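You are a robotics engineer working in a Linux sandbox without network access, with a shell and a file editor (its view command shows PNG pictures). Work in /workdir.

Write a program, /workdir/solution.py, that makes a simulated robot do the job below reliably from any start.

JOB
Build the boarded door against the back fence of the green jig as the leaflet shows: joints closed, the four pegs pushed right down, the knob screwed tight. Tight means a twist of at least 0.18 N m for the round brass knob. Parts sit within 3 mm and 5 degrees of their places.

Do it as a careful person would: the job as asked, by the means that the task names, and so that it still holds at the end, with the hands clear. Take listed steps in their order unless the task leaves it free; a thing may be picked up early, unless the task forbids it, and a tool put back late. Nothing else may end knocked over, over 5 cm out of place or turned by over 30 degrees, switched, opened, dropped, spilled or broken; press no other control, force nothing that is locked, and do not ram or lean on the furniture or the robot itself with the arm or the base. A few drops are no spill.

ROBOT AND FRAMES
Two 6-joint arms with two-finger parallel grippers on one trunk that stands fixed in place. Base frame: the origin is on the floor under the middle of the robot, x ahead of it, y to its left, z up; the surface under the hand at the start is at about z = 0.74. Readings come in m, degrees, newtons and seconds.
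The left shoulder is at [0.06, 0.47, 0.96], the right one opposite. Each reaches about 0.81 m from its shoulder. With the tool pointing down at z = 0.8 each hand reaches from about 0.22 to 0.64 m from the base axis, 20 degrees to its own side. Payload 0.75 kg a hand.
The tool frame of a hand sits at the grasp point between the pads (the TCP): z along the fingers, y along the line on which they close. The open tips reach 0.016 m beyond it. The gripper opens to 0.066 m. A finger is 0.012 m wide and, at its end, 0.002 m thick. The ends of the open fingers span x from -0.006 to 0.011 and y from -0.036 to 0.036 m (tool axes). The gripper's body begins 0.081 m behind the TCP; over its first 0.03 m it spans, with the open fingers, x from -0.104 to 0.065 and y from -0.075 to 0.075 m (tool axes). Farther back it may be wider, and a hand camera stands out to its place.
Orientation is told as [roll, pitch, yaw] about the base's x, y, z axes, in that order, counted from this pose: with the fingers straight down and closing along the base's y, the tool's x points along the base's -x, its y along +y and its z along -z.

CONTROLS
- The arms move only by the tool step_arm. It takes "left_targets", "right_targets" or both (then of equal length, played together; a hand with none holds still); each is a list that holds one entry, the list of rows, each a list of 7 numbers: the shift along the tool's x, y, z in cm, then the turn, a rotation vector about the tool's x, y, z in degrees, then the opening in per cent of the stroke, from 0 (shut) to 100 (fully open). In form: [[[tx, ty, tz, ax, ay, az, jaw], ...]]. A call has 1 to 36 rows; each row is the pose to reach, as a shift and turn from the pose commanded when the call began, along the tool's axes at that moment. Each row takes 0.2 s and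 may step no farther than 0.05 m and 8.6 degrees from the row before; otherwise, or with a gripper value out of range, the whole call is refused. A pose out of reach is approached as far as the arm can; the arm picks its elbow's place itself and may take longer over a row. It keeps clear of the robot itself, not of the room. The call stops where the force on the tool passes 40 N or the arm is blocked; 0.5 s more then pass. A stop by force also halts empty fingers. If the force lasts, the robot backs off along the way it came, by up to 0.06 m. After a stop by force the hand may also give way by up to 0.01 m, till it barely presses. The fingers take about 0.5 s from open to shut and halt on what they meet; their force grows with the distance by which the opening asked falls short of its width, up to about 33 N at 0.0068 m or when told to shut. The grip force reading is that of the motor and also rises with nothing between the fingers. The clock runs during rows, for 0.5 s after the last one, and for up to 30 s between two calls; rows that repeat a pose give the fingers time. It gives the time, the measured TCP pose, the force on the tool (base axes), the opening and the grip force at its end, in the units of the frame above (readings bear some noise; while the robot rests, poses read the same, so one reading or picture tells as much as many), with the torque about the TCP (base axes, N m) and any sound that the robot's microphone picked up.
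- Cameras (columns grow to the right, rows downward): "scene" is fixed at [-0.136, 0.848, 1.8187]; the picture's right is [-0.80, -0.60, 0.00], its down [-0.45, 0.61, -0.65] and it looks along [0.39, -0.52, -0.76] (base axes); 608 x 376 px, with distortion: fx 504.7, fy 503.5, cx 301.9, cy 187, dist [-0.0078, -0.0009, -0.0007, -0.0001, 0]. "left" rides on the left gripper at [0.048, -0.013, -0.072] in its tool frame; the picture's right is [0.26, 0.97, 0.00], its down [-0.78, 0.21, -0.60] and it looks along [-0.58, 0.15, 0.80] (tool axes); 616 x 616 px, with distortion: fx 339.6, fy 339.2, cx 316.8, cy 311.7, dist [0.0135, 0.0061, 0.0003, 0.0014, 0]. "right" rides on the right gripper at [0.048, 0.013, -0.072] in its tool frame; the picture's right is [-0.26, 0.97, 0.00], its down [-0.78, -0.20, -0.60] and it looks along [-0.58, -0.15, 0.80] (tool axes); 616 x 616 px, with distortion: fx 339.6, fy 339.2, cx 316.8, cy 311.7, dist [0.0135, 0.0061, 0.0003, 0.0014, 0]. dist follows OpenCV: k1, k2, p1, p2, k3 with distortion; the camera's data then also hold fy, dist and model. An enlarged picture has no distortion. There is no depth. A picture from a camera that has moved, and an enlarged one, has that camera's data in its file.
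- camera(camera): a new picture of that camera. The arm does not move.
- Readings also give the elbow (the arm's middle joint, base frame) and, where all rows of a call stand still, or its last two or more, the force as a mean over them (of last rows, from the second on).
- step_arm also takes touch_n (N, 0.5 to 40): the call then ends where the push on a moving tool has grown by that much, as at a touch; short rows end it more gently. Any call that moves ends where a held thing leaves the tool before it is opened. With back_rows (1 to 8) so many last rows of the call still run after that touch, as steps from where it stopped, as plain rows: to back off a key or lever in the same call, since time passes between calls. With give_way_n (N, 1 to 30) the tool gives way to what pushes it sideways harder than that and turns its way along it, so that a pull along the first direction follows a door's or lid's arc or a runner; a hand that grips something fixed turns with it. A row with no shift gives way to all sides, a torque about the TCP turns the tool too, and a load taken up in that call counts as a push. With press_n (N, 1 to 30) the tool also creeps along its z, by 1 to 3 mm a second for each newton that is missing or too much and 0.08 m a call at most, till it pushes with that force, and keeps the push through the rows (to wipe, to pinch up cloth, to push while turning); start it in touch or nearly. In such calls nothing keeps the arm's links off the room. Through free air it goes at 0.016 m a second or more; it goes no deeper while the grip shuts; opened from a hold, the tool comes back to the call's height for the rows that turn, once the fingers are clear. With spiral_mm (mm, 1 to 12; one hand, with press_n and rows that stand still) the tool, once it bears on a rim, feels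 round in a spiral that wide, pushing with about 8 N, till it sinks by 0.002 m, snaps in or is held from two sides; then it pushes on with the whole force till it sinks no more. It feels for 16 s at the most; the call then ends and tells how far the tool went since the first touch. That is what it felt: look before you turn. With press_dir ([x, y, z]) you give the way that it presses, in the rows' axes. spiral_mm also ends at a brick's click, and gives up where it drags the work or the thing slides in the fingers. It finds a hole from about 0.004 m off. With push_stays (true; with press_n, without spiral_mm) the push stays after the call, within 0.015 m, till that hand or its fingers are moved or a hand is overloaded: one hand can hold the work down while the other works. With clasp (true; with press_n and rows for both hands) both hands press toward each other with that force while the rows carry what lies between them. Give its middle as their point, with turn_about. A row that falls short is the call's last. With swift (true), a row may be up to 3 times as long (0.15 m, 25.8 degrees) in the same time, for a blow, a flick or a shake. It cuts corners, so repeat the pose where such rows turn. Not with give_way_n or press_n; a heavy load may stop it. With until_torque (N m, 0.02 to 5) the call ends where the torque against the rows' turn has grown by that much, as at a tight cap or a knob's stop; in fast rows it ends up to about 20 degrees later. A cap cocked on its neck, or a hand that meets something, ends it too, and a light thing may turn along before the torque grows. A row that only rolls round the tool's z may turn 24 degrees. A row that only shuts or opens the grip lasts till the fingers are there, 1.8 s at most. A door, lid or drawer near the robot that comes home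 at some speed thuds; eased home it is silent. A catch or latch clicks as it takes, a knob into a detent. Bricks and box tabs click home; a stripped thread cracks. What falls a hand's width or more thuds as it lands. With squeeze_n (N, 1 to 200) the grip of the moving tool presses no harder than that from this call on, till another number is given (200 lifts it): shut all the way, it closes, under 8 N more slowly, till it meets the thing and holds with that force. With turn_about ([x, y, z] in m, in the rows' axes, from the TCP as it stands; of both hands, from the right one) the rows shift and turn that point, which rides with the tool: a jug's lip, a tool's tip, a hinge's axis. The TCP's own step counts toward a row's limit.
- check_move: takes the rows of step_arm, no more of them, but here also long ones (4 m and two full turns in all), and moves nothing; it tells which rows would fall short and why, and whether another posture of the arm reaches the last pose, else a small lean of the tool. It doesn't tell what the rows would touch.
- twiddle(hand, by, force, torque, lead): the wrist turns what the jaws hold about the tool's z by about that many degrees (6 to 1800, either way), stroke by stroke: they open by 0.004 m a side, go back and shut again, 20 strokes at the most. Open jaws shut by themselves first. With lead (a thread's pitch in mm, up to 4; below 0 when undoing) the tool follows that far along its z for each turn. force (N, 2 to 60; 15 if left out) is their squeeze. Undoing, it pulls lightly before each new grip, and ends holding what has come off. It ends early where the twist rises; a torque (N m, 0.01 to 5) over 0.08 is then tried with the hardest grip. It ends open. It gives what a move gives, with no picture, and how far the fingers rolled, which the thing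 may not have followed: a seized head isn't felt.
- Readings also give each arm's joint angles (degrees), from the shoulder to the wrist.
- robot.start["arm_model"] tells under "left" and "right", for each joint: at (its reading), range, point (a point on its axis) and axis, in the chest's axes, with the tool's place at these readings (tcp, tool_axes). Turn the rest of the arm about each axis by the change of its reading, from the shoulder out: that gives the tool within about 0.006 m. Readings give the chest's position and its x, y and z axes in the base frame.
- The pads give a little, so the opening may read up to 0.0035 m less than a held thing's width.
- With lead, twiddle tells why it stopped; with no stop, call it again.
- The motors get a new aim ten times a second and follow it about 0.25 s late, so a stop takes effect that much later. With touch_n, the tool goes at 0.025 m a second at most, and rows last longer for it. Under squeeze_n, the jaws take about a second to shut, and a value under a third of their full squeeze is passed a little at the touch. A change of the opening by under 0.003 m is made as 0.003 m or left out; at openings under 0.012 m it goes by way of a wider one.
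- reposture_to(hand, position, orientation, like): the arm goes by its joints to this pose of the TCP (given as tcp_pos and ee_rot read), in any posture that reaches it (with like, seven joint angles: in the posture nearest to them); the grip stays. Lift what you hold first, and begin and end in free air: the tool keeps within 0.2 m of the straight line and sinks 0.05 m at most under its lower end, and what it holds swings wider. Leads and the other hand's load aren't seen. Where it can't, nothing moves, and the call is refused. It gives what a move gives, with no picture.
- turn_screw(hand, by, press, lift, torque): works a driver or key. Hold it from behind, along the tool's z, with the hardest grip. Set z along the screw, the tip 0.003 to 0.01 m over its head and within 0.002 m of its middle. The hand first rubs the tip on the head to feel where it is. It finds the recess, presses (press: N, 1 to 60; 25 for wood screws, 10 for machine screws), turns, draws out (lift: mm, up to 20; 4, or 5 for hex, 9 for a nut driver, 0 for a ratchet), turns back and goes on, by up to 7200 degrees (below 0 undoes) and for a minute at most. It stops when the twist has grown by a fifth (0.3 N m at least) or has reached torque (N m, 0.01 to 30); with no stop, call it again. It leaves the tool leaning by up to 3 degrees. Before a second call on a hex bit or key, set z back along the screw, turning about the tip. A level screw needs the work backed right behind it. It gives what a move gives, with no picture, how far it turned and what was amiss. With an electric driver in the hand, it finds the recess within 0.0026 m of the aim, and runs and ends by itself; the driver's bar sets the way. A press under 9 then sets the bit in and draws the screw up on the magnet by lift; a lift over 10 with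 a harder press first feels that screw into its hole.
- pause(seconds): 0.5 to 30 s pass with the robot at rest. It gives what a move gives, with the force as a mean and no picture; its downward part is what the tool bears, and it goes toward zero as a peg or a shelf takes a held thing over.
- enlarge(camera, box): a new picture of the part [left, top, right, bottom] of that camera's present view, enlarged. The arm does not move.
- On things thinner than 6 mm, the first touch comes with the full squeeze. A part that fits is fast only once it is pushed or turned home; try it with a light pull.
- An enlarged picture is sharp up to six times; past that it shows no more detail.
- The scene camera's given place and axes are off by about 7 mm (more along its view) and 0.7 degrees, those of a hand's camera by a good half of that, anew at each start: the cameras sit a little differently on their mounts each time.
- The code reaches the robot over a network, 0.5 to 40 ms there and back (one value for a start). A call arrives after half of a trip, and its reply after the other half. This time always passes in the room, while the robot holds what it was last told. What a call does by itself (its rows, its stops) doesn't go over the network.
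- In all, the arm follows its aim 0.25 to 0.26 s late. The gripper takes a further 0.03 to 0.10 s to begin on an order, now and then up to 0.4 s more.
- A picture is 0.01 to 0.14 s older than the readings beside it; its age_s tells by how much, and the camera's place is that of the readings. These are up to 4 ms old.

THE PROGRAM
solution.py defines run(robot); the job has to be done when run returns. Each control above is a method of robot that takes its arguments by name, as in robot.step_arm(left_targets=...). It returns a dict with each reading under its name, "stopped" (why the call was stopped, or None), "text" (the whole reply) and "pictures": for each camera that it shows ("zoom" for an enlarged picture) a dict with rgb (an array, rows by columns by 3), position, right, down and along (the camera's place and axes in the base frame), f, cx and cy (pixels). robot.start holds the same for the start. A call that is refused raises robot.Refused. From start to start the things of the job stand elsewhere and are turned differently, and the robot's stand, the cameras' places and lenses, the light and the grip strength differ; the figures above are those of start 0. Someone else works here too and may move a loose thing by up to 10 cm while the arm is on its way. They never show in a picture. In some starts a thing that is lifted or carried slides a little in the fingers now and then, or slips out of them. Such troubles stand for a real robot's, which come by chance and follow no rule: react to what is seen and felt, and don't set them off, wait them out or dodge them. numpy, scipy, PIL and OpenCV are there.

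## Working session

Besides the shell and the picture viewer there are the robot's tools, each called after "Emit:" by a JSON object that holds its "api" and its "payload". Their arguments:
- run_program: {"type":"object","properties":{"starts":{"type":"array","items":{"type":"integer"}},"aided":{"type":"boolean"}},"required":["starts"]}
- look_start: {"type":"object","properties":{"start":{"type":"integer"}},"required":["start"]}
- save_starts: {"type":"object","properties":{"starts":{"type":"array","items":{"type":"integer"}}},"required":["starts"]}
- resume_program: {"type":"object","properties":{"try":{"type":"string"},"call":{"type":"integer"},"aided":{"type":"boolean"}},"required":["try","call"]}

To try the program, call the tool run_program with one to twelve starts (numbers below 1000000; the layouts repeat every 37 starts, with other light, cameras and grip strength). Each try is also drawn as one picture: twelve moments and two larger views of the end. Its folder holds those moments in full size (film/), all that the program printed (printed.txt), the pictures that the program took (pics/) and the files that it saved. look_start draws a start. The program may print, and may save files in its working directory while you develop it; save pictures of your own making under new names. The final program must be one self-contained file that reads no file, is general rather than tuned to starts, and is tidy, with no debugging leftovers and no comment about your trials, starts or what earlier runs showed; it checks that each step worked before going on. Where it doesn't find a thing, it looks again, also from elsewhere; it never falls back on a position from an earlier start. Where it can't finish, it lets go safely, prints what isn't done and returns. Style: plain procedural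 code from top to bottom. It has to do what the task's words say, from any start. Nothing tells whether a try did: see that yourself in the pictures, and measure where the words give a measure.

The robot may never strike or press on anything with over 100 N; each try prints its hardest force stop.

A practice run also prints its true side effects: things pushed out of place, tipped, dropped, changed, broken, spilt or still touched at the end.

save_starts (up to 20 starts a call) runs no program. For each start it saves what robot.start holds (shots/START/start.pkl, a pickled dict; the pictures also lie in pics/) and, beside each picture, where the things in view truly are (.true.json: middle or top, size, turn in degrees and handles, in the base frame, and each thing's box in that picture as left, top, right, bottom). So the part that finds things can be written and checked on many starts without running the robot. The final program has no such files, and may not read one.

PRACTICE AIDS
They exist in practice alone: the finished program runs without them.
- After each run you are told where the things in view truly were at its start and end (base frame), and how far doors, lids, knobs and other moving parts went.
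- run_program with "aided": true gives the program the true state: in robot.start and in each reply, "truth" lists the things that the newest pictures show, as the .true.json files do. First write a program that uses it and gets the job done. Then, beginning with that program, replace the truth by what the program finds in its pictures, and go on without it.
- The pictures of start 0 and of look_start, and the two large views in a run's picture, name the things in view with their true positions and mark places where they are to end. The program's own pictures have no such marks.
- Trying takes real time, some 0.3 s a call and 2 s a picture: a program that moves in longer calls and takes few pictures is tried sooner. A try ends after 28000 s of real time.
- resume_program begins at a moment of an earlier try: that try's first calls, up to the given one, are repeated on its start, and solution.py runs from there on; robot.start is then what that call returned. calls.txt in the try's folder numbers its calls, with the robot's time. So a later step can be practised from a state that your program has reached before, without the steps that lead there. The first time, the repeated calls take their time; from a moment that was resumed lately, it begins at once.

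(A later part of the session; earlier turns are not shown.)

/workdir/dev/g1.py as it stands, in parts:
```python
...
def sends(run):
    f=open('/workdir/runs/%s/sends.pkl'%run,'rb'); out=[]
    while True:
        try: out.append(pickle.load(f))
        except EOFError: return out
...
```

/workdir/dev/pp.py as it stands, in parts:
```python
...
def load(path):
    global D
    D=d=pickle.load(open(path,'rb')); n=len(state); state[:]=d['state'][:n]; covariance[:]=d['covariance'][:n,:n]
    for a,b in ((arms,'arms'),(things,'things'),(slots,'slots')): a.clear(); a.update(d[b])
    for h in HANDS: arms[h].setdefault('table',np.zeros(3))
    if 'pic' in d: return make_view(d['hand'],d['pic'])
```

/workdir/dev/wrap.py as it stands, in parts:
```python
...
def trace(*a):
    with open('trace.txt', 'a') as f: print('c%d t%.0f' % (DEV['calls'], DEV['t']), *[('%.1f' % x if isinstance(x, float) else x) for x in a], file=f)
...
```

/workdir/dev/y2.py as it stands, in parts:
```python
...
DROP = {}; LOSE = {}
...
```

Emit:
{"api": "run_program", "payload": {"starts": [37,38,39,40,43,45,52,56], "aided": true}}

```text
start 37: the program ran to its end; ended at 2147 s after 1004 calls; force stops 0; side effects: none; picture: runs/038_start37/film.png
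truly, at the start (base frame, m): plain stile middle [0.47, 0.273, 0.75], turned 2.0 degrees; studded stile middle [0.416, -0.109, 0.758], turned 3.0 degrees; door rail middle [0.427, 0.367, 0.75], turned -85.0 degrees; door rail middle [0.439, -0.198, 0.75], turned -76.0 degrees; pale door board middle [0.45, 0.437, 0.748], turned -2.0 degrees; dark door board middle [0.456, 0.523, 0.748], turned 10.0 degrees; pale door board middle [0.461, -0.344, 0.748], turned 129.0 degrees; walnut peg middle [0.635, 0.482, 0.764], turned -92.0 degrees; walnut peg middle [0.634, 0.448, 0.764], turned -92.0 degrees; walnut peg middle [0.633, 0.414, 0.764], turned -92.0 degrees; walnut peg middle [0.632, 0.38, 0.764], turned -92.0 degrees; brass knob rose middle [0.677, -0.125, 0.768], turned -101.0 degrees; round brass knob middle [0.665, -0.183, 0.781], turned -101.0 degrees
truly, at the end (base frame, m): plain stile middle [0.575, 0.075, 0.762], turned -90.0 degrees; studded stile middle [0.415, 0.075, 0.769], turned -90.0 degrees; door rail middle [0.495, 0.185, 0.762], turned -90.0 degrees; door rail middle [0.495, -0.035, 0.762], turned 90.0 degrees; pale door board middle [0.535, 0.075, 0.76], turned 90.0 degrees; dark door board middle [0.496, 0.075, 0.76], turned 90.0 degrees; pale door board middle [0.456, 0.075, 0.76], turned -90.0 degrees; walnut peg middle [0.635, 0.482, 0.764], turned -92.0 degrees; walnut peg middle [0.634, 0.448, 0.764], turned -92.0 degrees; walnut peg middle [0.633, 0.414, 0.764], turned -92.0 degrees; walnut peg middle [0.632, 0.38, 0.764], turned -92.0 degrees; brass knob rose middle [0.677, -0.125, 0.768], turned -101.0 degrees; round brass knob middle [0.665, -0.183, 0.781], turned -101.0 degrees; short lattice strip middle [0.465, -0.614,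 0.758], turned 0.0 degrees; short lattice strip middle [0.465, -0.648, 0.758], turned 0.0 degrees; strip rack middle [0.465, -0.665, 0.747], turned -90.0 degrees
   ps2 ss3 lr2 rr1 db4 l2 fpb2 lpb3 pb3 kb3 k3 r2 p12 p22 p32 p42 pics 46 cpu 99 MB 362
DROP plain stile [-171.4   17.5   51.5] 143
The plain stile takes another try: dropped.
  done plain stile 218
DROP left rail [-164.9  173.8   55.3] 230
The left rail takes another try: dropped.
  done left rail 287
DROP right rail [-160.  -128.1   52.3] 303
The right rail takes another try: dropped.
  done right rail 367
DROP first pale board [-196.2  101.2   53.8] 384
The first pale board takes another try: dropped.
  done first pale board 459
DROP dark board [-167.   288.5   53.8] 472
The dark board takes another try: dropped.
  done dark board 552
DROP last pale board [-219.6  -99.8   51.8] 568
The last pale board takes another try: dropped.
  done last pale board 644
DROP studded stile [-225.4   -4.9   52.9] 661
The studded stile takes another try: dropped.
The studded stile takes another try: something is in the way of the left hand.
The studded stile takes another try: the fingers missed the studded stile.
  done studded stile 972
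The door is built.

start 38: the program ran to its end; ended at 2153 s after 1041 calls; force stops 0; side effects: none; picture: runs/038_start38/film.png
truly, at the start (base frame, m): plain stile middle [0.508, 0.182, 0.75], turned 3.0 degrees; studded stile middle [0.46, -0.225, 0.758], turned 177.0 degrees; door rail middle [0.497, 0.259, 0.75], turned -89.0 degrees; door rail middle [0.451, -0.338, 0.75], turned 81.0 degrees; pale door board middle [0.424, 0.324, 0.748], turned -5.0 degrees; dark door board middle [0.454, 0.435, 0.748], turned -174.0 degrees; pale door board middle [0.44, -0.469, 0.748], turned 144.0 degrees; walnut peg middle [0.583, 0.326, 0.758], turned 3.0 degrees; walnut peg middle [0.669, 0.325, 0.764], turned -73.0 degrees; walnut peg middle [0.679, 0.293, 0.764], turned -73.0 degrees; walnut peg middle [0.688, 0.26, 0.764], turned -73.0 degrees; brass knob rose middle [0.605, -0.355, 0.768], turned -96.0 degrees; round brass knob middle [0.598, -0.414, 0.781], turned -96.0 degrees; knob block middle [0.601, -0.384, 0.755], turned -96.0 degrees
truly, at the end (base frame, m): plain stile middle [0.575, -0.024, 0.762], turned -90.0 degrees; studded stile middle [0.46, -0.224, 0.758], turned 177.0 degrees; door rail middle [0.466, 0.088, 0.762], turned -105.0 degrees; door rail middle [0.495, -0.136, 0.763], turned -89.0 degrees; pale door board middle [0.445, -0.021, 0.76], turned 92.0 degrees; dark door board middle [0.454, 0.435, 0.748], turned -174.0 degrees; pale door board middle [0.44, -0.469, 0.748], turned 144.0 degrees; walnut peg middle [0.583, 0.326, 0.758], turned 3.0 degrees; walnut peg middle [0.669, 0.325, 0.764], turned -73.0 degrees; walnut peg middle [0.679, 0.293, 0.764], turned -73.0 degrees; walnut peg middle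 [0.688, 0.26, 0.764], turned -73.0 degrees; brass knob rose middle [0.605, -0.355, 0.768], turned -96.0 degrees; round brass knob middle [0.598, -0.414, 0.781], turned -96.0 degrees; short lattice strip middle [0.465, -0.714, 0.758], turned 0.0 degrees; knob block middle [0.601, -0.384, 0.755], turned -96.0 degrees; short lattice strip middle [0.465, -0.748, 0.758], turned 0.0 degrees
   ps6 ss5 lr6 rr4 db7 l5 fpb7 lpb3 pb7 kb3 k4 r4 p16 p27 p37 p47 pics 43 cpu 95 MB 349
DROP plain stile [-168.3  187.7   52.1] 135
The plain stile takes another try: dropped.
  done plain stile 214
DROP left rail [-143.1  171.7   51.9] 228
The left rail takes another try: dropped.
  done left rail 287
The right rail takes another try: the right arm stopped: stopped in row 6 (right hand): the held thing left the tool; the commanded pose is now the measured one.
DROP right rail [-165.3 -125.9   51.6] 334
The right rail takes another try: dropped.
  done right rail 411
DROP first pale board [-200.6  156.8   52.2] 424
The first pale board takes another try: dropped.
The first pale board takes another try: the first pale board does not go home.
The first pale board takes another try: the first pale board does not go home.
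The first pale board takes another try: the first pale board does not go home.
The first pale board takes another try: the first pale board does not go home.
The first pale board takes another try: the first pale board does not go home.
The first pale board takes another try: the first pale board does not go home.
Stopped, because the first pale board could not be fitted.  Not fitted: first pale board, dark board, last pale board, studded stile, peg 1, peg 2, peg 3, peg 4, rose, knob.

start 39: the program ran to its end; ended at 1546 s after 751 calls; force stops 0; side effects: none; picture: runs/038_start39/film.png
truly, at the start (base frame, m): plain stile middle [0.458, 0.196, 0.75], turned 2.0 degrees; studded stile middle [0.418, -0.22, 0.758], turned 1.0 degrees; door rail middle [0.4, 0.26, 0.75], turned -90.0 degrees; door rail middle [0.379, -0.325, 0.75], turned 75.0 degrees; pale door board middle [0.372, 0.319, 0.748], turned 1.0 degrees; dark door board middle [0.372, 0.395, 0.748], turned -167.0 degrees; pale door board middle [0.389, -0.454, 0.748], turned -29.0 degrees; walnut peg middle [0.567, 0.374, 0.764], turned -86.0 degrees; walnut peg middle [0.57, 0.34, 0.764], turned -86.0 degrees; walnut peg middle [0.572, 0.306, 0.764], turned -86.0 degrees; walnut peg middle [0.575, 0.272, 0.764], turned -86.0 degrees; brass knob rose middle [0.602, -0.35, 0.768], turned -101.0 degrees; round brass knob middle [0.591, -0.409, 0.781], turned -101.0 degrees; knob block middle [0.596, -0.38, 0.755], turned -101.0 degrees; leaflet middle [0.712, -0.023, 0.873], turned -88.0 degrees; peg block middle [0.571, 0.323, 0.749], turned -86.0 degrees
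truly, at the end (base frame, m): plain stile middle [0.525, -0.026, 0.762], turned -90.0 degrees; studded stile middle [0.365, -0.025, 0.769], turned -90.0 degrees; door rail middle [0.445, 0.085, 0.762], turned -90.0 degrees; door rail middle [0.445, -0.135, 0.762], turned 90.0 degrees; pale door board middle [0.485, -0.025, 0.76], turned 90.0 degrees; dark door board middle [0.446, -0.025, 0.76], turned 90.0 degrees; pale door board middle [0.406, -0.025, 0.76], turned -90.0 degrees; walnut peg middle [0.57, 0.34, 0.764], turned -86.0 degrees; walnut peg middle [0.572, 0.306, 0.764], turned -86.0 degrees; walnut peg middle [0.575, 0.272, 0.764], turned -86.0 degrees; brass knob rose middle [0.602, -0.35, 0.768], turned -101.0 degrees; round brass knob middle [0.591, -0.409, 0.781], turned -101.0 degrees; short lattice strip middle [0.415, -0.714, 0.758], turned 0.0 degrees; peg block middle [0.571, 0.323, 0.749], turned -86.0 degrees; short lattice strip middle [0.415, -0.748, 0.758], turned 0.0 degrees; knob block middle [0.596, -0.38, 0.755], turned -101.0 degrees
   ps1 ss1 lr1 rr1 db1 l4 fpb0 lpb2 pb2 kb2 k2 r2 p12 p21 p32 p41 pics 46 cpu 107 MB 359
DROP plain stile [-189.4  104.8   51. ] 144
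The plain stile takes another try: dropped.
  done plain stile 223
DROP left rail [-159.6  174.4   52.3] 236
The left rail takes another try: dropped.
  done left rail 295
DROP right rail [-162.8 -114.5   52.7] 310
The right rail takes another try: dropped.
  done right rail 372
DROP first pale board [-197.7  150.3   53.3] 386
The first pale board takes another try: dropped.
  done first pale board 457
DROP dark board [-216.7   25.8   51.6] 471
The dark board takes another try: dropped.
  done dark board 542
DROP last pale board [-170.  -312.4   51.5] 555
The last pale board takes another try: dropped.
  done last pale board 621
DROP studded stile [-172.8 -106.9   52.7] 634
The studded stile takes another try: dropped.
The studded stile takes another try: something is in the way of the right hand.
  done studded stile 722
The door is built.

start 40: the program ran to its end; ended at 1378 s after 645 calls; force stops 0; side effects: none; picture: runs/038_start40/film.png
truly, at the start (base frame, m): plain stile middle [0.383, 0.321, 0.75], turned -9.0 degrees; studded stile middle [0.468, -0.07, 0.758], turned -178.0 degrees; door rail middle [0.396, 0.4, 0.75], turned -88.0 degrees; door rail middle [0.35, -0.18, 0.75], turned 83.0 degrees; pale door board middle [0.358, 0.467, 0.748], turned -1.0 degrees; dark door board middle [0.341, 0.582, 0.748], turned -13.0 degrees; pale door board middle [0.331, -0.275, 0.748], turned -166.0 degrees; walnut peg middle [0.551, 0.506, 0.764], turned -75.0 degrees; walnut peg middle [0.56, 0.473, 0.764], turned -75.0 degrees; walnut peg middle [0.676, 0.294, 0.758], turned 1.0 degrees; walnut peg middle [0.612, 0.338, 0.758], turned -26.0 degrees; brass knob rose middle [0.559, -0.2, 0.768], turned -84.0 degrees; round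 brass knob middle [0.565, -0.26, 0.781], turned -84.0 degrees
truly, at the end (base frame, m): plain stile middle [0.525, 0.125, 0.762], turned -90.0 degrees; studded stile middle [0.469, -0.068, 0.758], turned -179.0 degrees; door rail middle [0.445, 0.236, 0.762], turned -90.0 degrees; door rail middle [0.445, 0.015, 0.762], turned 91.0 degrees; pale door board middle [0.485, 0.126, 0.76], turned -90.0 degrees; dark door board middle [0.446, 0.126, 0.76], turned -90.0 degrees; pale door board middle [0.324, -0.101, 0.76], turned 156.0 degrees; walnut peg middle [0.551, 0.506, 0.764], turned -75.0 degrees; walnut peg middle [0.56, 0.473, 0.764], turned -75.0 degrees; walnut peg middle [0.676, 0.294, 0.758], turned 1.0 degrees; walnut peg middle [0.612, 0.338, 0.758], turned -26.0 degrees; brass knob rose middle [0.559, -0.2, 0.768], turned -84.0 degrees; round brass knob middle [0.565, -0.26, 0.781], turned -84.0 degrees; short lattice strip middle [0.415, -0.564, 0.758], turned 0.0 degrees; short lattice strip middle [0.415, -0.598, 0.758], turned 0.0 degrees; strip rack middle [0.415, -0.615, 0.747], turned -90.0 degrees
   ps2 ss2 lr3 rr3 db3 l6 fpb3 lpb1 pb3 kb3 k3 r3 p14 p25 p34 p43 pics 43 cpu 91 MB 340
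DROP plain stile [-173.7   10.9   51. ] 130
The plain stile takes another try: dropped.
  done plain stile 203
DROP left rail [-160.9  175.6   51.2] 217
The left rail takes another try: dropped.
  done left rail 275
DROP right rail [-163.7 -110.1   51.5] 288
The right rail takes another try: dropped.
  done right rail 346
DROP first pale board [-215.9    8.7   52.4] 358
The first pale board takes another try: dropped.
  done first pale board 429
DROP dark board [-210.4  270.6   54.6] 442
The dark board takes another try: dropped.
  done dark board 510
DROP last pale board [-222.2 -141.9   54.7] 526
The last pale board takes another try: dropped.
The last pale board takes another try: the last pale board cannot be found.
The last pale board takes another try: the last pale board cannot be found.
Stopped, because the last pale board could not be fitted.  Not fitted: last pale board, studded stile, peg 1, peg 2, peg 3, peg 4, rose, knob.

start 43: the program ran to its end; ended at 2250 s after 1156 calls; force stops 0; side effects: none; picture: runs/038_start43/film.png
truly, at the start (base frame, m): plain stile middle [0.45, 0.137, 0.75], turned 0.0 degrees; studded stile middle [0.462, -0.283, 0.758], turned -176.0 degrees; door rail middle [0.371, 0.214, 0.75], turned -94.0 degrees; door rail middle [0.405, -0.356, 0.75], turned 96.0 degrees; pale door board middle [0.338, 0.298, 0.748], turned -6.0 degrees; dark door board middle [0.41, 0.396, 0.748], turned -18.0 degrees; pale door board middle [0.337, -0.514, 0.748], turned 92.0 degrees; walnut peg middle [0.563, 0.295, 0.764], turned -81.0 degrees; brass knob rose middle [0.583, -0.406, 0.768], turned -96.0 degrees; round brass knob middle [0.577, -0.466, 0.781], turned -96.0 degrees; knob block middle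 [0.58, -0.436, 0.755], turned -96.0 degrees; peg block middle [0.566, 0.279, 0.749], turned -81.0 degrees
truly, at the end (base frame, m): plain stile middle [0.525, -0.076, 0.762], turned -90.0 degrees; studded stile middle [0.462, -0.283, 0.758], turned -176.0 degrees; door rail middle [0.445, 0.035, 0.762], turned -91.0 degrees; door rail middle [0.445, -0.186, 0.762], turned 90.0 degrees; pale door board middle [0.483, -0.075, 0.76], turned 90.0 degrees; dark door board middle [0.443, -0.075, 0.76], turned -90.0 degrees; pale door board middle [0.362, -0.074, 0.76], turned 90.0 degrees; walnut peg middle [0.563, 0.295, 0.764], turned -81.0 degrees; brass knob rose middle [0.583, -0.406, 0.768], turned -96.0 degrees; round brass knob middle [0.577, -0.466, 0.781], turned -96.0 degrees; knob block middle [0.58, -0.436, 0.755], turned -96.0 degrees; short lattice strip middle [0.415, -0.764, 0.758], turned 0.0 degrees; peg block middle [0.566, 0.279, 0.749], turned -81.0 degrees; short lattice strip middle [0.415, -0.798, 0.758], turned 0.0 degrees
   ps4 ss2 lr4 rr1 db5 l7 fpb5 lpb1 pb5 kb5 k3 r3 p14 p25 p35 p45 pics 41 cpu 86 MB 340
The plain stile takes another try: the left arm stopped: stopped in row 5 (left hand): the held thing left the tool; the commanded pose is now the measured one.
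DROP plain stile [-151.5  172.6   53.2] 161
The plain stile takes another try: dropped.
The plain stile takes another try: the left arm stopped: stopped in row 5 (left hand): the held thing left the tool; the commanded pose is now the measured one.
The plain stile takes another try: the plain stile catches in its lane.
  done plain stile 320
DROP left rail [-169.5  142.3   52.7] 333
The left rail takes another try: dropped.
  done left rail 393
DROP right rail [-156.8 -172.7   52.3] 408
The right rail takes another try: dropped.
The right rail takes another try: the right arm stopped: stopped in row 5 (right hand): the held thing left the tool; the commanded pose is now the measured one.
  done right rail 500
DROP first pale board [-217.8  159.9   53.5] 513
The first pale board takes another try: dropped.
  done first pale board 583
DROP dark board [-200.5  121.4   52.7] 597
The dark board takes another try: dropped.
  done dark board 677
DROP last pale board [-217.4  -67.5   52.4] 691
The last pale board takes another try: dropped.
The last pale board takes another try: the last pale board does not go home.
The last pale board takes another try: the last pale board does not go home.
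The last pale board takes another try: the last pale board does not go home.
The last pale board takes another try: the last pale board does not go home.
The last pale board takes another try: the last pale board does not go home.
The last pale board takes another try: the last pale board does not go home.
Stopped, because the last pale board could not be fitted.  Not fitted: last pale board, studded stile, peg 1, peg 2, peg 3, peg 4, rose, knob.

start 45: the program ran to its end; ended at 1754 s after 877 calls; force stops 0; side effects: none; picture: runs/038_start45/film.png
truly, at the start (base frame, m): plain stile middle [0.454, 0.221, 0.75], turned 180.0 degrees; studded stile middle [0.42, -0.168, 0.758], turned -172.0 degrees; door rail middle [0.328, 0.289, 0.75], turned -95.0 degrees; door rail middle [0.43, -0.264, 0.75], turned 96.0 degrees; pale door board middle [0.414, 0.379, 0.748], turned 5.0 degrees; dark door board middle [0.329, 0.497, 0.748], turned 6.0 degrees; pale door board middle [0.402, -0.386, 0.748], turned -157.0 degrees; walnut peg middle [0.576, 0.41, 0.764], turned -100.0 degrees; walnut peg middle [0.57, 0.377, 0.764], turned -100.0 degrees; walnut peg middle [0.612, 0.297, 0.758], turned 142.0 degrees; brass knob rose middle [0.606, -0.304, 0.768], turned -119.0 degrees; round brass knob middle [0.577, -0.356, 0.781], turned -119.0 degrees; knob block middle [0.591, -0.33, 0.755], turned -119.0 degrees
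truly, at the end (base frame, m): plain stile middle [0.525, 0.025, 0.762], turned -90.0 degrees; studded stile middle [0.42, -0.168, 0.758], turned -172.0 degrees; door rail middle [0.445, 0.135, 0.762], turned -90.0 degrees; door rail middle [0.445, -0.085, 0.762], turned 91.0 degrees; pale door board middle [0.484, 0.026, 0.76], turned -91.0 degrees; dark door board middle [0.445, 0.025, 0.76], turned -91.0 degrees; pale door board middle [0.361, 0.024, 0.76], turned 90.0 degrees; brass knob rose middle [0.606, -0.304, 0.768], turned -119.0 degrees; round brass knob middle [0.577, -0.356, 0.781], turned -119.0 degrees; short lattice strip middle [0.415, -0.664, 0.758], turned 0.0 degrees; short lattice strip middle [0.415, -0.698, 0.758], turned 0.0 degrees; strip rack middle [0.415, -0.715, 0.747], turned -90.0 degrees; peg block middle [0.573, 0.393, 0.749], turned -100.0 degrees; long lattice strip middle [0.415, -0.732, 0.758], turned 0.0 degrees; knob block middle [0.591, -0.33, 0.755], turned -119.0 degrees; long lattice strip middle [0.415, -0.766, 0.758], turned 0.0 degrees
   ps3 ss3 lr3 rr3 db4 l6 fpb3 lpb5 pb5 kb5 k5 r6 p15 p25 p35 p45 pics 40 cpu 85 MB 340
DROP plain stile [-120.5  126.7   55.5] 118
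The plain stile takes another try: dropped.
  done plain stile 191
DROP left rail [-177.5  137.7   53.1] 205
The left rail takes another try: dropped.
  done left rail 263
DROP right rail [-166.1 -111.8   52.2] 276
The right rail takes another try: dropped.
  done right rail 336
DROP first pale board [-206.6   42.1   51.9] 349
The first pale board takes another try: dropped.
  done first pale board 430
DROP dark board [-215.9   24.3   54.1] 443
The dark board takes another try: dropped.
  done dark board 515
DROP last pale board [-205.2  -87.2   51.2] 529
The last pale board takes another try: dropped.
The last pale board takes another try: the last pale board does not go home.
The last pale board takes another try: the last pale board does not go home.
The last pale board takes another try: the last pale board does not go home.
The last pale board takes another try: the last pale board does not go home.
The last pale board takes another try: the last pale board is not there.
The last pale board takes another try: the last pale board is not there.
Stopped, because the last pale board could not be fitted.  Not fitted: last pale board, studded stile, peg 1, peg 2, peg 3, peg 4, rose, knob.

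start 52: the program ran to its end; ended at 1155 s after 545 calls; force stops 0; side effects: none; picture: runs/038_start52/film.png
truly, at the start (base frame, m): plain stile middle [0.452, 0.235, 0.75], turned -4.0 degrees; studded stile middle [0.48, -0.183, 0.758], turned 174.0 degrees; door rail middle [0.439, 0.313, 0.75], turned -90.0 degrees; door rail middle [0.42, -0.287, 0.75], turned 93.0 degrees; pale door board middle [0.4, 0.383, 0.748], turned 6.0 degrees; dark door board middle [0.438, 0.469, 0.748], turned -7.0 degrees; pale door board middle [0.446, -0.453, 0.748], turned 136.0 degrees; walnut peg middle [0.666, 0.344, 0.758], turned 78.0 degrees; brass knob rose middle [0.64, -0.278, 0.768], turned -91.0 degrees; round brass knob middle [0.639, -0.338, 0.781], turned -91.0 degrees
truly, at the end (base frame, m): plain stile middle [0.575, 0.024, 0.762], turned -90.0 degrees; studded stile middle [0.48, -0.184, 0.758], turned 175.0 degrees; door rail middle [0.495, 0.134, 0.762], turned -90.0 degrees; door rail middle [0.43, -0.137, 0.76], turned 85.0 degrees; pale door board middle [0.4, 0.383, 0.748], turned 6.0 degrees; dark door board middle [0.438, 0.469, 0.748], turned -7.0 degrees; pale door board middle [0.446, -0.453, 0.748], turned 136.0 degrees; walnut peg middle [0.563, 0.419, 0.756], turned 17.0 degrees; brass knob rose middle [0.64, -0.278, 0.768], turned -91.0 degrees; round brass knob middle [0.639, -0.338, 0.781], turned -91.0 degrees; short lattice strip middle [0.465, -0.664, 0.758], turned 0.0 degrees; short lattice strip middle [0.465, -0.698, 0.758], turned 0.0 degrees; peg block middle [0.593, 0.367, 0.749], turned -88.0 degrees; strip rack middle [0.465, -0.715, 0.747], turned -90.0 degrees; long lattice strip middle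 [0.465, -0.732, 0.758], turned 0.0 degrees; long lattice strip middle [0.465, -0.766, 0.758], turned 0.0 degrees
   ps4 ss9 lr3 rr10 db1 l17 fpb1 lpb11 pb5 kb11 k10 r10 p15 p23 p34 p44 pics 44 cpu 100 MB 357
DROP plain stile [-157.9  188.8   52.8] 137
The plain stile takes another try: dropped.
  done plain stile 213
DROP left rail [-164.9  110.6   51.9] 225
The left rail takes another try: dropped.
  done left rail 280
DROP right rail [-164.7 -112.7   52.6] 294
The right rail takes another try: dropped.
The right rail takes another try: something is in the way of the left hand.
The right rail takes another try: the right rail is not there.
The right rail takes another try: something is in the way of the left hand.
The right rail takes another try: the fingers missed the right rail.
The right rail takes another try: the fingers missed the right rail.
The right rail takes another try: the fingers missed the right rail.
Stopped, because the right rail could not be fitted.  Not fitted: right rail, first pale board, dark board, last pale board, studded stile, peg 1, peg 2, peg 3, peg 4, rose, knob.

start 56: the program ran to its end; ended at 1092 s after 489 calls; force stops 0; side effects: none; picture: runs/038_start56/film.png
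truly, at the start (base frame, m): plain stile middle [0.442, 0.172, 0.75], turned 8.0 degrees; studded stile middle [0.42, -0.234, 0.758], turned 176.0 degrees; door rail middle [0.359, 0.262, 0.75], turned -90.0 degrees; door rail middle [0.376, -0.307, 0.75], turned 90.0 degrees; pale door board middle [0.384, 0.334, 0.748], turned 1.0 degrees; dark door board middle [0.513, 0.437, 0.748], turned -179.0 degrees; pale door board middle [0.387, -0.447, 0.748], turned 111.0 degrees; walnut peg middle [0.621, 0.32, 0.758], turned 176.0 degrees; walnut peg middle [0.577, 0.335, 0.758], turned 123.0 degrees; walnut peg middle [0.529, 0.277, 0.764], turned -86.0 degrees; walnut peg middle [0.693, 0.222, 0.758], turned -59.0 degrees; brass knob rose middle [0.54, -0.349, 0.768], turned -67.0 degrees; round brass knob middle [0.563, -0.404, 0.781], turned -67.0 degrees; knob block middle [0.551, -0.377, 0.755], turned -67.0 degrees; peg block middle [0.528, 0.294, 0.749], turned -86.0 degrees
truly, at the end (base frame, m): plain stile middle [0.525, -0.025, 0.762], turned -90.0 degrees; studded stile middle [0.42, -0.234, 0.758], turned 176.0 degrees; door rail middle [0.445, 0.086, 0.762], turned -90.0 degrees; door rail middle [0.382, -0.188, 0.76], turned -96.0 degrees; pale door board middle [0.384, 0.334, 0.748], turned 1.0 degrees; dark door board middle [0.513, 0.437, 0.748], turned -179.0 degrees; pale door board middle [0.387, -0.447, 0.748], turned 111.0 degrees; walnut peg middle [0.621, 0.32, 0.758], turned 176.0 degrees; walnut peg middle [0.577, 0.335, 0.758], turned 123.0 degrees; walnut peg middle [0.529, 0.277, 0.764], turned -86.0 degrees; walnut peg middle [0.693, 0.222, 0.758], turned -59.0 degrees; brass knob rose middle [0.54, -0.349, 0.768], turned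 -67.0 degrees; round brass knob middle [0.563, -0.404, 0.781], turned -67.0 degrees; knob block middle [0.551, -0.377, 0.755], turned -67.0 degrees; short lattice strip middle [0.415, -0.714, 0.758], turned 0.0 degrees; peg block middle [0.528, 0.294, 0.749], turned -86.0 degrees
   ps1 ss1 lr0 rr1 db1 l5 fpb0 lpb3 pb0 kb2 k2 r2 p12 p21 p30 p41 pics 42 cpu 95 MB 344
DROP plain stile [-132.9  171.4   53.7] 131
The plain stile takes another try: dropped.
  done plain stile 213
DROP left rail [-166.1  113.4   52.3] 227
The left rail takes another try: dropped.
The left rail takes another try: the left rail is not there.
  done left rail 347
DROP right rail [-166.5 -115.3   52. ] 360
The right rail takes another try: dropped.
The right rail takes another try: something is in the way of the right hand.
The right rail takes another try: something is in the way of the right hand.
The right rail takes another try: something is in the way of the right hand.
The right rail takes another try: something is in the way of the right hand.
The right rail takes another try: no way to lay the right rail over.
The right rail takes another try: no way to lay the right rail over.
Stopped, because the right rail could not be fitted.  Not fitted: right rail, first pale board, dark board, last pale board, studded stile, peg 1, peg 2, peg 3, peg 4, rose, knob.
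```

```bash
cd /workdir; cat > dev/m2.py <<'EOF'
import glob,pickle,sys,re,numpy as np
for d in sorted(glob.glob('/workdir/runs/%s_*'%sys.argv[1])):
    tr=open(d+'/trace.txt').read().split('\n'); looks=sorted(glob.glob(d+'/look*.pkl'))
    for i,l in enumerate(tr):
        m=re.match(r'c(\d+) t\d+ DROP (.*?) \[',l)
        if not m: continue
        c,name=int(m[1]),m[2]
        nxt=[x for x in tr[i:] if '# grip' in x]
        if not nxt: print(d[-7:],name,'never found'); continue
        c2=int(nxt[0].split()[0][1:]); L=[p for p in looks if int(p[-8:-4])<=c2][-1]; D=pickle.load(open(L,'rb'))
        P=D['things'][name]['pose'] if name in D['things'] else None
        key=name.split()[-1]; ts=[t for t in D['seen'] if key in t['name']]
        t=min(ts,key=lambda t:np.linalg.norm(np.array(t['centre'][:2])-P[:2,3]))
        w=[x for x in tr[i:tr.index(nxt[0])] if '# ways' in x]
        print(d[-7:],name,'c%d'%c,'tilt',t['tilt'],'z',t['foot_top_z'],'est',w[-1].split('[')[1][:22] if w else 'flat',nxt[0].split()[-1])
EOF
python3 dev/m2.py 038
```

```text
start37 plain stile c143 tilt 2 z [0.752, 0.779] est '2.69/5', '2.67/5', '2 0.8
start37 left rail c230 tilt 0 z [0.74, 0.76] est flat 0.2
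start37 right rail c303 tilt 11 z [0.734, 0.789] est '2.36/11', '2.07/11',  0.6
start37 first pale board c384 tilt 7 z [0.74, 0.769] est '2.46/7', '2.44/7', '2 0.3
start37 dark board c472 tilt 0 z [0.74, 0.756] est '1.65/0', '1.49/0', '1 0.3
start37 last pale board c568 tilt 0 z [0.74, 0.756] est '0.75/0', '0.72/1', '0 1.9
start37 studded stile c661 tilt 21 z [0.752, 0.799] est '2.43/23', '2.41/23',  0.9
start38 plain stile c135 tilt 7 z [0.752, 0.787] est '2.40/6', '2.40/6', '2 2.2
start38 left rail c228 tilt 0 z [0.74, 0.76] est flat 0.3
start38 right rail c334 tilt 0 z [0.74, 0.76] est flat 8.0
start38 first pale board c424 tilt 0 z [0.74, 0.756] est flat 0.9
start39 plain stile c144 tilt 2 z [0.752, 0.781] est '2.47/2', '2.47/2', '2 1.8
start39 left rail c236 tilt 0 z [0.74, 0.76] est '0.73/0', '0.62/4', '0 0.2
start39 right rail c310 tilt 8 z [0.749, 0.789] est '2.35/10', '2.35/10',  0.1
start39 first pale board c386 tilt 0 z [0.74, 0.756] est flat 0.6
start39 dark board c471 tilt 0 z [0.752, 0.768] est flat 0.7
start39 last pale board c555 tilt 0 z [0.74, 0.756] est flat 0.4
start39 studded stile c634 tilt 19 z [0.74, 0.786] est '2.32/19', '2.08/18',  1.2
start40 plain stile c130 tilt 0 z [0.752, 0.772] est '0.71/0', '0.54/0', '0 0.3
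start40 left rail c217 tilt 0 z [0.74, 0.76] est flat 0.2
start40 right rail c288 tilt 0 z [0.752, 0.772] est flat 0.5
start40 first pale board c358 tilt 0 z [0.752, 0.768] est flat 0.2
start40 dark board c442 tilt 0 z [0.74, 0.756] est flat 0.3
start40 last pale board never found
start43 plain stile c161 tilt 0 z [0.74, 0.76] est flat 2.4
start43 left rail c333 tilt 0 z [0.74, 0.76] est flat 0.4
start43 right rail c408 tilt 0 z [0.74, 0.76] est flat 0.2
start43 first pale board c513 tilt 0 z [0.74, 0.756] est flat 1.2
start43 dark board c597 tilt 0 z [0.74, 0.756] est '0.72/0', '0.58/3', '0 1.2
start43 last pale board c691 tilt 174 z [0.739, 0.775] est '2.00/6', '1.99/6', '1 0.4
start45 plain stile c118 tilt 0 z [0.74, 0.76] est flat 0.7
start45 left rail c205 tilt 0 z [0.74, 0.76] est '0.77/0', '0.57/1', '0 0.2
start45 right rail c276 tilt 0 z [0.752, 0.772] est '0.78/0', '0.76/2', '0 0.2
start45 first pale board c349 tilt 25 z [0.752, 0.783] est '2.67/24', '2.65/24',  1.1
start45 dark board c443 tilt 0 z [0.752, 0.768] est flat 0.4
start45 last pale board c529 tilt 173 z [0.75, 0.785] est '1.97/7', '1.82/5', '1 0.6
start52 plain stile c137 tilt 2 z [0.752, 0.773] est '2.43/3', '2.25/3', '2 1.3
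start52 left rail c225 tilt 0 z [0.752, 0.772] est '0.79/0', '0.66/1', '0 0.2
start52 right rail c294 tilt 41 z [0.74, 0.781] est '2.54/39', '2.54/39',  10.7
start56 plain stile c131 tilt 4 z [0.74, 0.777] est '2.50/4', '2.27/4', '2 1.2
start56 left rail c227 tilt 90 z [0.74, 0.78] est '2.32/90', '2.12/90',  99.0
start56 right rail c360 tilt 140 z [0.74, 0.781] est '2.50/41', '1.73/39',  10.4
```

```bash
cd /workdir; awk '/DROP right rail/{f=1} f' runs/038_start52/trace.txt | grep "#\|STOP\|glide\|rr:" | awk '!/rr:/ || c[$3]++<1' | grep -v "glide right .29\|glide left .[ ]29" | cut -c1-130 | head -64
```

```text
c297 t682 glide right [380.1 -87.9 865.3] miss [-0.2  0.2 -0.6] 0.1 F [ 0.6  0.6 -3.6] o 47.7
c311 t709   v311 rr:0.46 /0
c311 t709 # ways right rail ['0.75/40', '0.73/40', '0.55/0', '0.50/83', '0.49/97', '0.41/22']
c313 t717   v313 rr:0.49 /1
c313 t717 # ways right rail ['1.72/40', '1.70/40', '1.10/0', '1.05/83', '1.04/97', '0.96/22']
c315 t725   v315 rr:0.55 /0
c315 t725 # ways right rail ['2.54/39', '2.54/39', '1.65/0', '1.64/93', '1.60/83', '1.51/22']
c318 t734   v318 rr:0.91 /7
c321 t743   v321 rr:0.85 /8
c321 t743 # side right rail -191.4 2
c321 t743 # grip right rail 10.7
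c326 t756 glide left [ 380.  -119.   819.2] miss [0.4 0.2 0.9] 0.3 F [ 1.3 -0.9  2.7] o 65.9
c328 t757   v328 rr:0.78 /1
c329 t760 glide left [ 380.  -119.3  793.6] miss [ 0.7  1.6 -1.6] 0.6 F [-6.1  6.4  2.6] o 57.9
c330 t762 glide left [ 380.  -119.3  793.6] miss [ 1.   0.  -1.1] 0.3 F [-5.3  6.   3.4] o 57.9
c331 t763 glide left [ 380.  -119.3  793.6] miss [-0.2 -1.6  3.9] 0.5 F [ 4.9 -6.8 -4. ] o 57.9
c332 t764 glide left [ 380.  -119.3  793.6] miss [-0.9  1.  -4.4] 0.5 F [-3.3  3.7  2.4] o 57.9
c333 t765 glide left [ 380.  -119.3  793.6] miss [-0.3  0.  -1.5] 0.5 F [ 3.  -3.9 -3.2] o 57.9
c334 t766 glide left [ 380.  -119.3  773.6] miss [ 2.9 -2.7 14. ] 1.3 F [-8.1 12.3 12.2] o 57.6
c336 t770 glide left [ 383.  -122.2  827.6] miss [-1.9  1.   1.3] 0.3 F [ 5.4 -6.7 -3.6] o 57.9
c337 t772 glide left [ 381.1 -121.3  837.8] miss [ 0.8 -1.   5.2] 0.6 F [ 6.2 -7.7 -4.8] o 57.9
c342 t781 glide right [ 297.9 -460.8 1040. ] miss [-0.6 -0.3  0.4] 0.2 F [ 1.2  0.1 -3.1] o 65.9
c346 t787   v346 rr:0.96 /2
c346 t787 # grip right rail 10.7
c354 t807 glide left [ 369.1 -117.5  819.3] miss [-4.6 32.1 10.5] 84.5 F [-1.1  1.2 -0.1] o 57.9
c357 t810 glide left [ 369.1 -117.5  819.3] miss [-28.1 103.8  16.3] 111.8 F [-1.5  8.5  0.7] o 57.9
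c360 t814 glide left [ 369.1 -117.5  819.3] miss [-72.4 160.8  29.7] 141.3 F [-0.9  3.3 -1.9] o 57.9
c363 t816 glide left [ 369.1 -117.5  819.3] miss [-76.8 172.4  29.8] 149.8 F [ 1.1  0.3 -1. ] o 57.9
c366 t818 glide left [ 369.1 -117.5  819.3] miss [-78.1 173.6  31. ] 151.2 F [-2.9  9.8  1.5] o 57.9
c369 t821 glide left [ 369.1 -117.5  819.3] miss [-79.2 175.2  25.8] 152.9 F [-1.   1.  -0.4] o 57.9
c373 t826 glide left [289.4  55.5 885.3] miss [ -1.    3.3 -27.4] 0.8 F [  3.3 -12.7  -3.2] o 57.9
c377 t834 glide right [ 298.  -461.6 1039.5] miss [-0.5 -0.5  0.7] 0.1 F [ 1.2  0.  -3.3] o 65.9
c382 t845   v382 rr:0.75 /0
c382 t845 # grip right rail 10.7
c387 t861 glide left [ 380.4 -118.   820. ] miss [ 2.7 -0.8  2. ] 0.7 F [-2.8  4.1  3. ] o 57.9
c388 t861   v388 rr:0.76 /2
c389 t864 glide left [ 379.9 -119.4  794.4] miss [-0.9 -1.   0. ] 0.5 F [-0.9  1.5  2.1] o 57.9
c390 t866 glide left [ 379.9 -119.4  794.4] miss [-1.4  0.3 -0.5] 0.2 F [-2.5  2.  -1.5] o 57.9
c391 t866 glide left [ 379.9 -119.4  794.4] miss [ 1.1  0.9 -1.2] 0.1 F [-6.7  8.3  3.5] o 57.9
c392 t867 glide left [ 379.9 -119.4  794.4] miss [ 2.7 -0.1  4.9] 0.6 F [ 4.3 -5.2 -5.4] o 57.9
c393 t868 glide left [ 379.9 -119.4  794.4] miss [ 0.6  1.2 -1.8] 0.3 F [-3.2  3.6  2.4] o 57.9
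c394 t870 glide left [ 379.9 -119.4  794.4] miss [0.2 0.6 0.2] 0.3 F [ 5.2 -5.7 -3.8] o 57.9
c395 t871 glide left [ 379.9 -119.4  774.4] miss [ 4.  -3.9 13.4] 1.3 F [-8.7 12.5 12.2] o 57.6
c397 t875 glide left [ 384.  -123.5  827.8] miss [-1.2  0.1  0.6] 0.5 F [ 1.7 -2.5 -3.7] o 57.9
c398 t876 glide left [ 382.8 -123.4  837.6] miss [-0.6  0.7 -2.6] 0.7 F [ 0.   0.1 -3.3] o 57.9
c403 t886 glide right [ 297.9 -460.9 1039.8] miss [-0.5 -0.8  0.8] 0.3 F [ 1.3 -0.9 -3.5] o 65.9
c407 t892   v407 rr:0.97 /1
c407 t892 # grip right rail 10.7
c411 t907 glide left [ 369.4 -117.8  819.9] miss [ 2.5 -1.  -0.5] 0.5 F [-4.3  4.5  4.3] o 57.9
c413 t908   v413 rr:0.82 /9
c417 t915 glide left [ 369.8 -121.1  791.6] miss [ 1.2 27.2 21. ] 79.4 F [-1.7  1.2  1.9] o 53.1
c420 t918 glide left [ 369.8 -121.1  791.6] miss [-14.9 115.2  27.8] 112.5 F [-3.6  9.3  1.1] o 53.1
c423 t921 glide left [ 369.8 -121.1  791.6] miss [-61.5 178.3  38.8] 146.5 F [-3.   6.8  0.2] o 53.1
c426 t924 glide left [ 369.8 -121.1  791.6] miss [-81.5 190.5  38. ] 160.1 F [-1.5  4.7  0.2] o 53.1
c429 t926 glide left [ 369.8 -121.1  791.6] miss [-89.9 195.9  33.4] 164.9 F [  4.4 -11.7  -3. ] o 53.1
c432 t935 glide left [ 369.8 -121.1  791.6] miss [20.  24.3 21.9] 7.8 F [ 3.  -1.7 -5.2] o 53.1
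c433 t937 glide left [ 369.8 -121.1  771.6] miss [19.8 22.7 17.9] 7.6 F [-3.2  4.3  4.3] o 53.1
c434 t940 glide left [ 369.8 -121.1  771.6] miss [19.5 21.6 17.1] 7.7 F [-2.7  5.   4. ] o 53.1
c435 t943 glide left [ 369.8 -121.1  771.6] miss [19.3 23.  17.9] 7.8 F [-2.5  3.2  4.5] o 53.1
c436 t946 glide left [ 369.8 -121.1  771.6] miss [19.6 21.6 17.3] 7.7 F [-1.5  4.6  4.2] o 53.1
c437 t948 glide left [ 369.8 -121.1  771.6] miss [19.7 22.2 17.1] 7.4 F [-3.8  5.   4.4] o 53.1
c438 t951 glide left [ 369.8 -121.1  771.6] miss [19.6 21.8 16.7] 8.0 F [-2.8  3.9  4.8] o 53.1
c443 t959 glide left [ 388.4 -101.3  828.3] miss [16.3 24.8 21.3] 7.6 F [ 2.9 -4.8 -5.7] o 6.1
c448 t968 glide right [ 297.6 -461.2 1039.7] miss [-0.7  0.   0.9] 0.2 F [-1.1  0.1 -3.4] o 65.9
```

```bash
cd /workdir; awk '/DROP right rail/{f=1} f' runs/038_start56/trace.txt | grep "#\|STOP\|glide\|rr:" | awk '!/rr:/ || c[$3]++<1' | grep -v "glide right .[ ]29\|glide left .[ ]29" | cut -c1-130 | head -34
```

```text
c363 t830 glide right [ 336.2 -140.1  866. ] miss [-0.1 -1.1 -0.4] 0.3 F [ 0.7  0.4 -4.4] o 47.9
c376 t858   v376 rr:0.56 /1
c376 t858 # ways right rail ['0.72/39', '0.60/23', '0.57/17', '0.57/17', '0.55/0', '0.52/17']
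c379 t870   v379 rr:0.39 /1
c379 t870 # ways right rail ['1.62/40', '1.18/17', '1.16/20', '1.13/17', '1.12/17', '1.10/0']
c381 t876   v381 rr:0.49 /2
c381 t876 # ways right rail ['2.50/41', '1.73/39', '1.73/17', '1.68/19', '1.67/17', '1.65/0']
c384 t884   v384 rr:0.91 /2
c386 t889   v386 rr:0.93 /1
c386 t889 # side right rail 5.5 2
c386 t889 # grip right rail 10.4
c390 t902 glide right [ 424.7 -176.3  820.4] miss [-0.7 -0.1 -0.3] 0.2 F [-3.3 -4.2  2.1] o 65.8
c392 t904   v392 rr:0.77 /1
c393 t907 glide right [ 424.8 -176.   795.1] miss [-0.1 -0.5  0.3] 0.3 F [-5.9 -7.1  1.8] o 57.7
c394 t908 glide right [ 424.8 -176.   775.1] miss [ 0.3  1.3 18.5] 0.9 F [-12.  -11.   23.4] o 54.6
c396 t912 glide right [ 425.  -174.6  833.6] miss [-1.6 -1.8 -1.9] 0.6 F [ 7.6 10.2 -3.1] o 57.7
c397 t913 glide right [ 423.5 -176.4  837.6] miss [-0.8 -0.6 -1.8] 0.4 F [ 4.5  4.1 -3.6] o 57.7
c407 t934   v407 rr:0.94 /0
c407 t934 # grip right rail 10.4
c411 t946 glide right [ 424.7 -176.   820.1] miss [-0.7 -0.4 -0.3] 0.0 F [1.3 1.5 1.7] o 65.8
c413 t946   v413 rr:0.75 /0
c414 t949 glide right [ 424.7 -176.1  794.7] miss [-1.2 -0.   0.3] 0.5 F [-8.2 -8.7  4.1] o 57.7
c415 t950 glide right [ 424.7 -176.1  794.7] miss [-1.1 -0.1  0.3] 0.5 F [ 5.9  8.3 -1.2] o 57.4
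c416 t952 glide right [ 424.7 -176.1  774.7] miss [-1.1  1.3 18.6] 0.8 F [-13.9 -12.6  24.8] o 54.2
c418 t955 glide right [ 423.6 -174.8  833.1] miss [-0.6 -1.9 -3.7] 0.7 F [ 5.8  7.  -4.5] o 57.7
c419 t957 glide right [ 423.1 -176.7  837.6] miss [-0.1 -0.1 -1.9] 0.1 F [ 6.1  7.9 -3.5] o 57.7
c429 t976   v429 rr:0.89 /0
c429 t976 # grip right rail 10.4
c433 t988 glide right [ 424.6 -175.8  819.8] miss [-0.   1.5  0.5] 0.4 F [-2.6 -4.3  1.4] o 65.8
c435 t990   v435 rr:0.76 /0
c436 t992 glide right [ 424.7 -175.9  794.8] miss [0.6 0.5 0.8] 0.4 F [-3.  -3.4  2.3] o 57.7
c437 t994 glide right [ 424.7 -175.9  774.8] miss [ 1.1  1.8 18.9] 0.9 F [-11.1  -9.2  23. ] o 54.6
c439 t997 glide right [ 425.8 -174.1  833.7] miss [-0.7 -2.3 -3. ] 0.7 F [ 6.3  7.2 -3.2] o 57.7
c440 t999 glide right [ 425.  -176.5  837.6] miss [-0.7  0.4 -1.4] 0.2 F [ 4.7  6.8 -3.6] o 57.7
```

```bash
cd /workdir; cat > /tmp/a.py <<'EOF'
import pickle,numpy as np
np.set_printoptions(precision=0,suppress=True)
f=open('/workdir/runs/038_start52/sends.pkl','rb')
while 1:
    try: d=pickle.load(f)
    except EOFError: break
    if 346<d['n']<362 or 407<d['n']<421: print(d['n'],d['hand'],np.degrees(d['aim']),np.degrees(d['q']))
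EOF
python3 /tmp/a.py; awk '/DROP first pale/{f=1} f' runs/038_start38/trace.txt | grep "#" | head -12 | cut -c1-140;  awk '/===== right rail/{f=1} /===== first/{f=0} f' runs/038_start38/trace.txt | grep "# [sgw]\|STOP\|DROP" | cut -c1-140; python3 - <<'EOF'
import pickle,glob
for p in sorted(glob.glob('/workdir/runs/038_start38/look0[34]*.pkl')):
    D=pickle.load(open(p,'rb'))
    for t in D['seen']:
        if t['name']=='door rail' and t['centre'][1]<-0.03 and int(p[-8:-4])<420: print(p[-8:-4],t['centre'],t['yaw'],t['tilt'],end=' | ')
EOF
```

```text
347 right [  4. -22. 123.  -3.  74.   4.] [  4. -21. 124.  -3.  75.   4.]
350 left [-57.  47.  73. -62.  17. 178.] [-58.  48.  74. -60.  17. 176.]
354 left [ -58.   47.   74.  -68.   16. -177.] [-75.  70.  30.  54.  78.   9.]
357 left [ -58.   47.   74.  -68.   16. -177.] [-75.  71.  28.  50. 100.  -5.]
360 left [ -58.   47.   74.  -68.   16. -177.] [-73.  71.  26.  39. 122. -24.]
408 right [  4. -22. 123.  -3.  75.   4.] [  5. -21. 123.  -3.  75.   4.]
410 left [-57.  48.  72. -58.  18. 173.] [-57.  48.  73. -58.  18. 173.]
411 left [-57.  50.  72. -63.  17. 179.] [-57.  50.  72. -60.  17. 175.]
412 left [-57.  50.  72. -63.  17. 179.] [-57.  51.  72. -59.  17. 175.]
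417 left [ -58.   51.   71.  -69.   15. -176.] [-74.  71.  32.  54.  72.  11.]
420 left [ -58.   51.   71.  -69.   15. -176.] [-73.  71.  31.  49.  97.  -7.]
c440 t964 # grip first pale board 0.9
c460 t994 # feed -201 [-0.8 -1.   3.3] -0.0 [-5.9  6.1  0.1]
c461 t995 # feed -186 [-0.3 -0.8  2.9] 0.1 [-5.6  5.3  0.7]
c466 t1000 # down [-185.    -0.7    0.4]
c467 t1003 # enter 1 0 [-187.4    0.8    1.3] 5.1 [ 7.  -6.5 -3.2]
c468 t1004 # enter 1 0 [-185.7   -2.8    0.4] 4.0 [-9.6  7.7  4.5]
c469 t1006 # enter 1 0 [-184.3   -3.8    0.2] 3.4 [-12.6  15.4   8.1]
c470 t1008 # enter 1 0 [-176.    -3.     0.1] -1.5 [-16.5  18.3   9.7]
c472 t1014 # enter -1 0 [-188.6   -2.4    1.2] -4.9 [-6.6  7.2  2.7]
c473 t1015 # enter -1 0 [-183.6   -2.5    0.3] -5.8 [-10.2  10.9   6.5]
c474 t1017 # enter -1 0 [-180.    -0.2    1.8] -5.1 [ 5.6 -6.6 -3.6]
c475 t1019 # enter -1 0 [-174.6   -1.1    0.2] -2.1 [-14.1  11.7   6.1]
c287 t666 # grip right rail 0.2
c298 t687 STOP stopped in row 6 (right hand): the held thing left the tool; the commanded pose is now the measured one
c314 t718 # ways right rail ['0.83/0', '0.64/1', '0.62/1', '0.61/1', '0.60/1', '0.49/7']
c322 t744 # side right rail -95.4 2
c322 t744 # grip right rail 0.2
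c334 t764 DROP right rail [-165.3 -125.9   51.6]
c356 t809 # side right rail 131.7 2
c356 t809 # grip right rail 8.0
c372 t842 # grip right rail 0.4
c401 t889 # stroke [-100.5   -0.3    0.2] [-7.6 -6.   2.6]
0310 [0.441, -0.334, 0.75] 83.0 0 | 0312 [0.441, -0.334, 0.75] 83.0 0 | 0314 [0.441, -0.334, 0.75] 83.0 0 | 0316 [0.441, -0.334, 0.75] 83.0 0 | 0319 [0.441, -0.334, 0.75] 83.0 0 | 0322 [0.441, -0.334, 0.75] 83.0 0 | 0326 [0.441, -0.334, 0.75] 83.0 0 | 0346 [0.439, -0.271, 0.75] 87.0 0 | 0349 [0.439, -0.271, 0.75] 87.0 0 | 0351 [0.439, -0.271, 0.75] 87.0 0 | 0353 [0.439, -0.271, 0.75] 87.0 0 | 0356 [0.439, -0.271, 0.75] 87.0 0 | 0360 [0.439, -0.271, 0.75] 87.0 0 | 0372 [0.441, -0.282, 0.75] 87.0 0 | 0376 [0.441, -0.282, 0.75] 87.0 0 | 0386 [0.431, -0.135, 0.797] -90.0 0 | 0390 [0.432, -0.134, 0.774] -90.0 1 | 0396 [0.46, -0.134, 0.762] -90.0 0 | 0411 [0.495, -0.135, 0.762] -90.0 0 | 0416 [0.495, -0.135, 0.762] -90.0 0 | 
```

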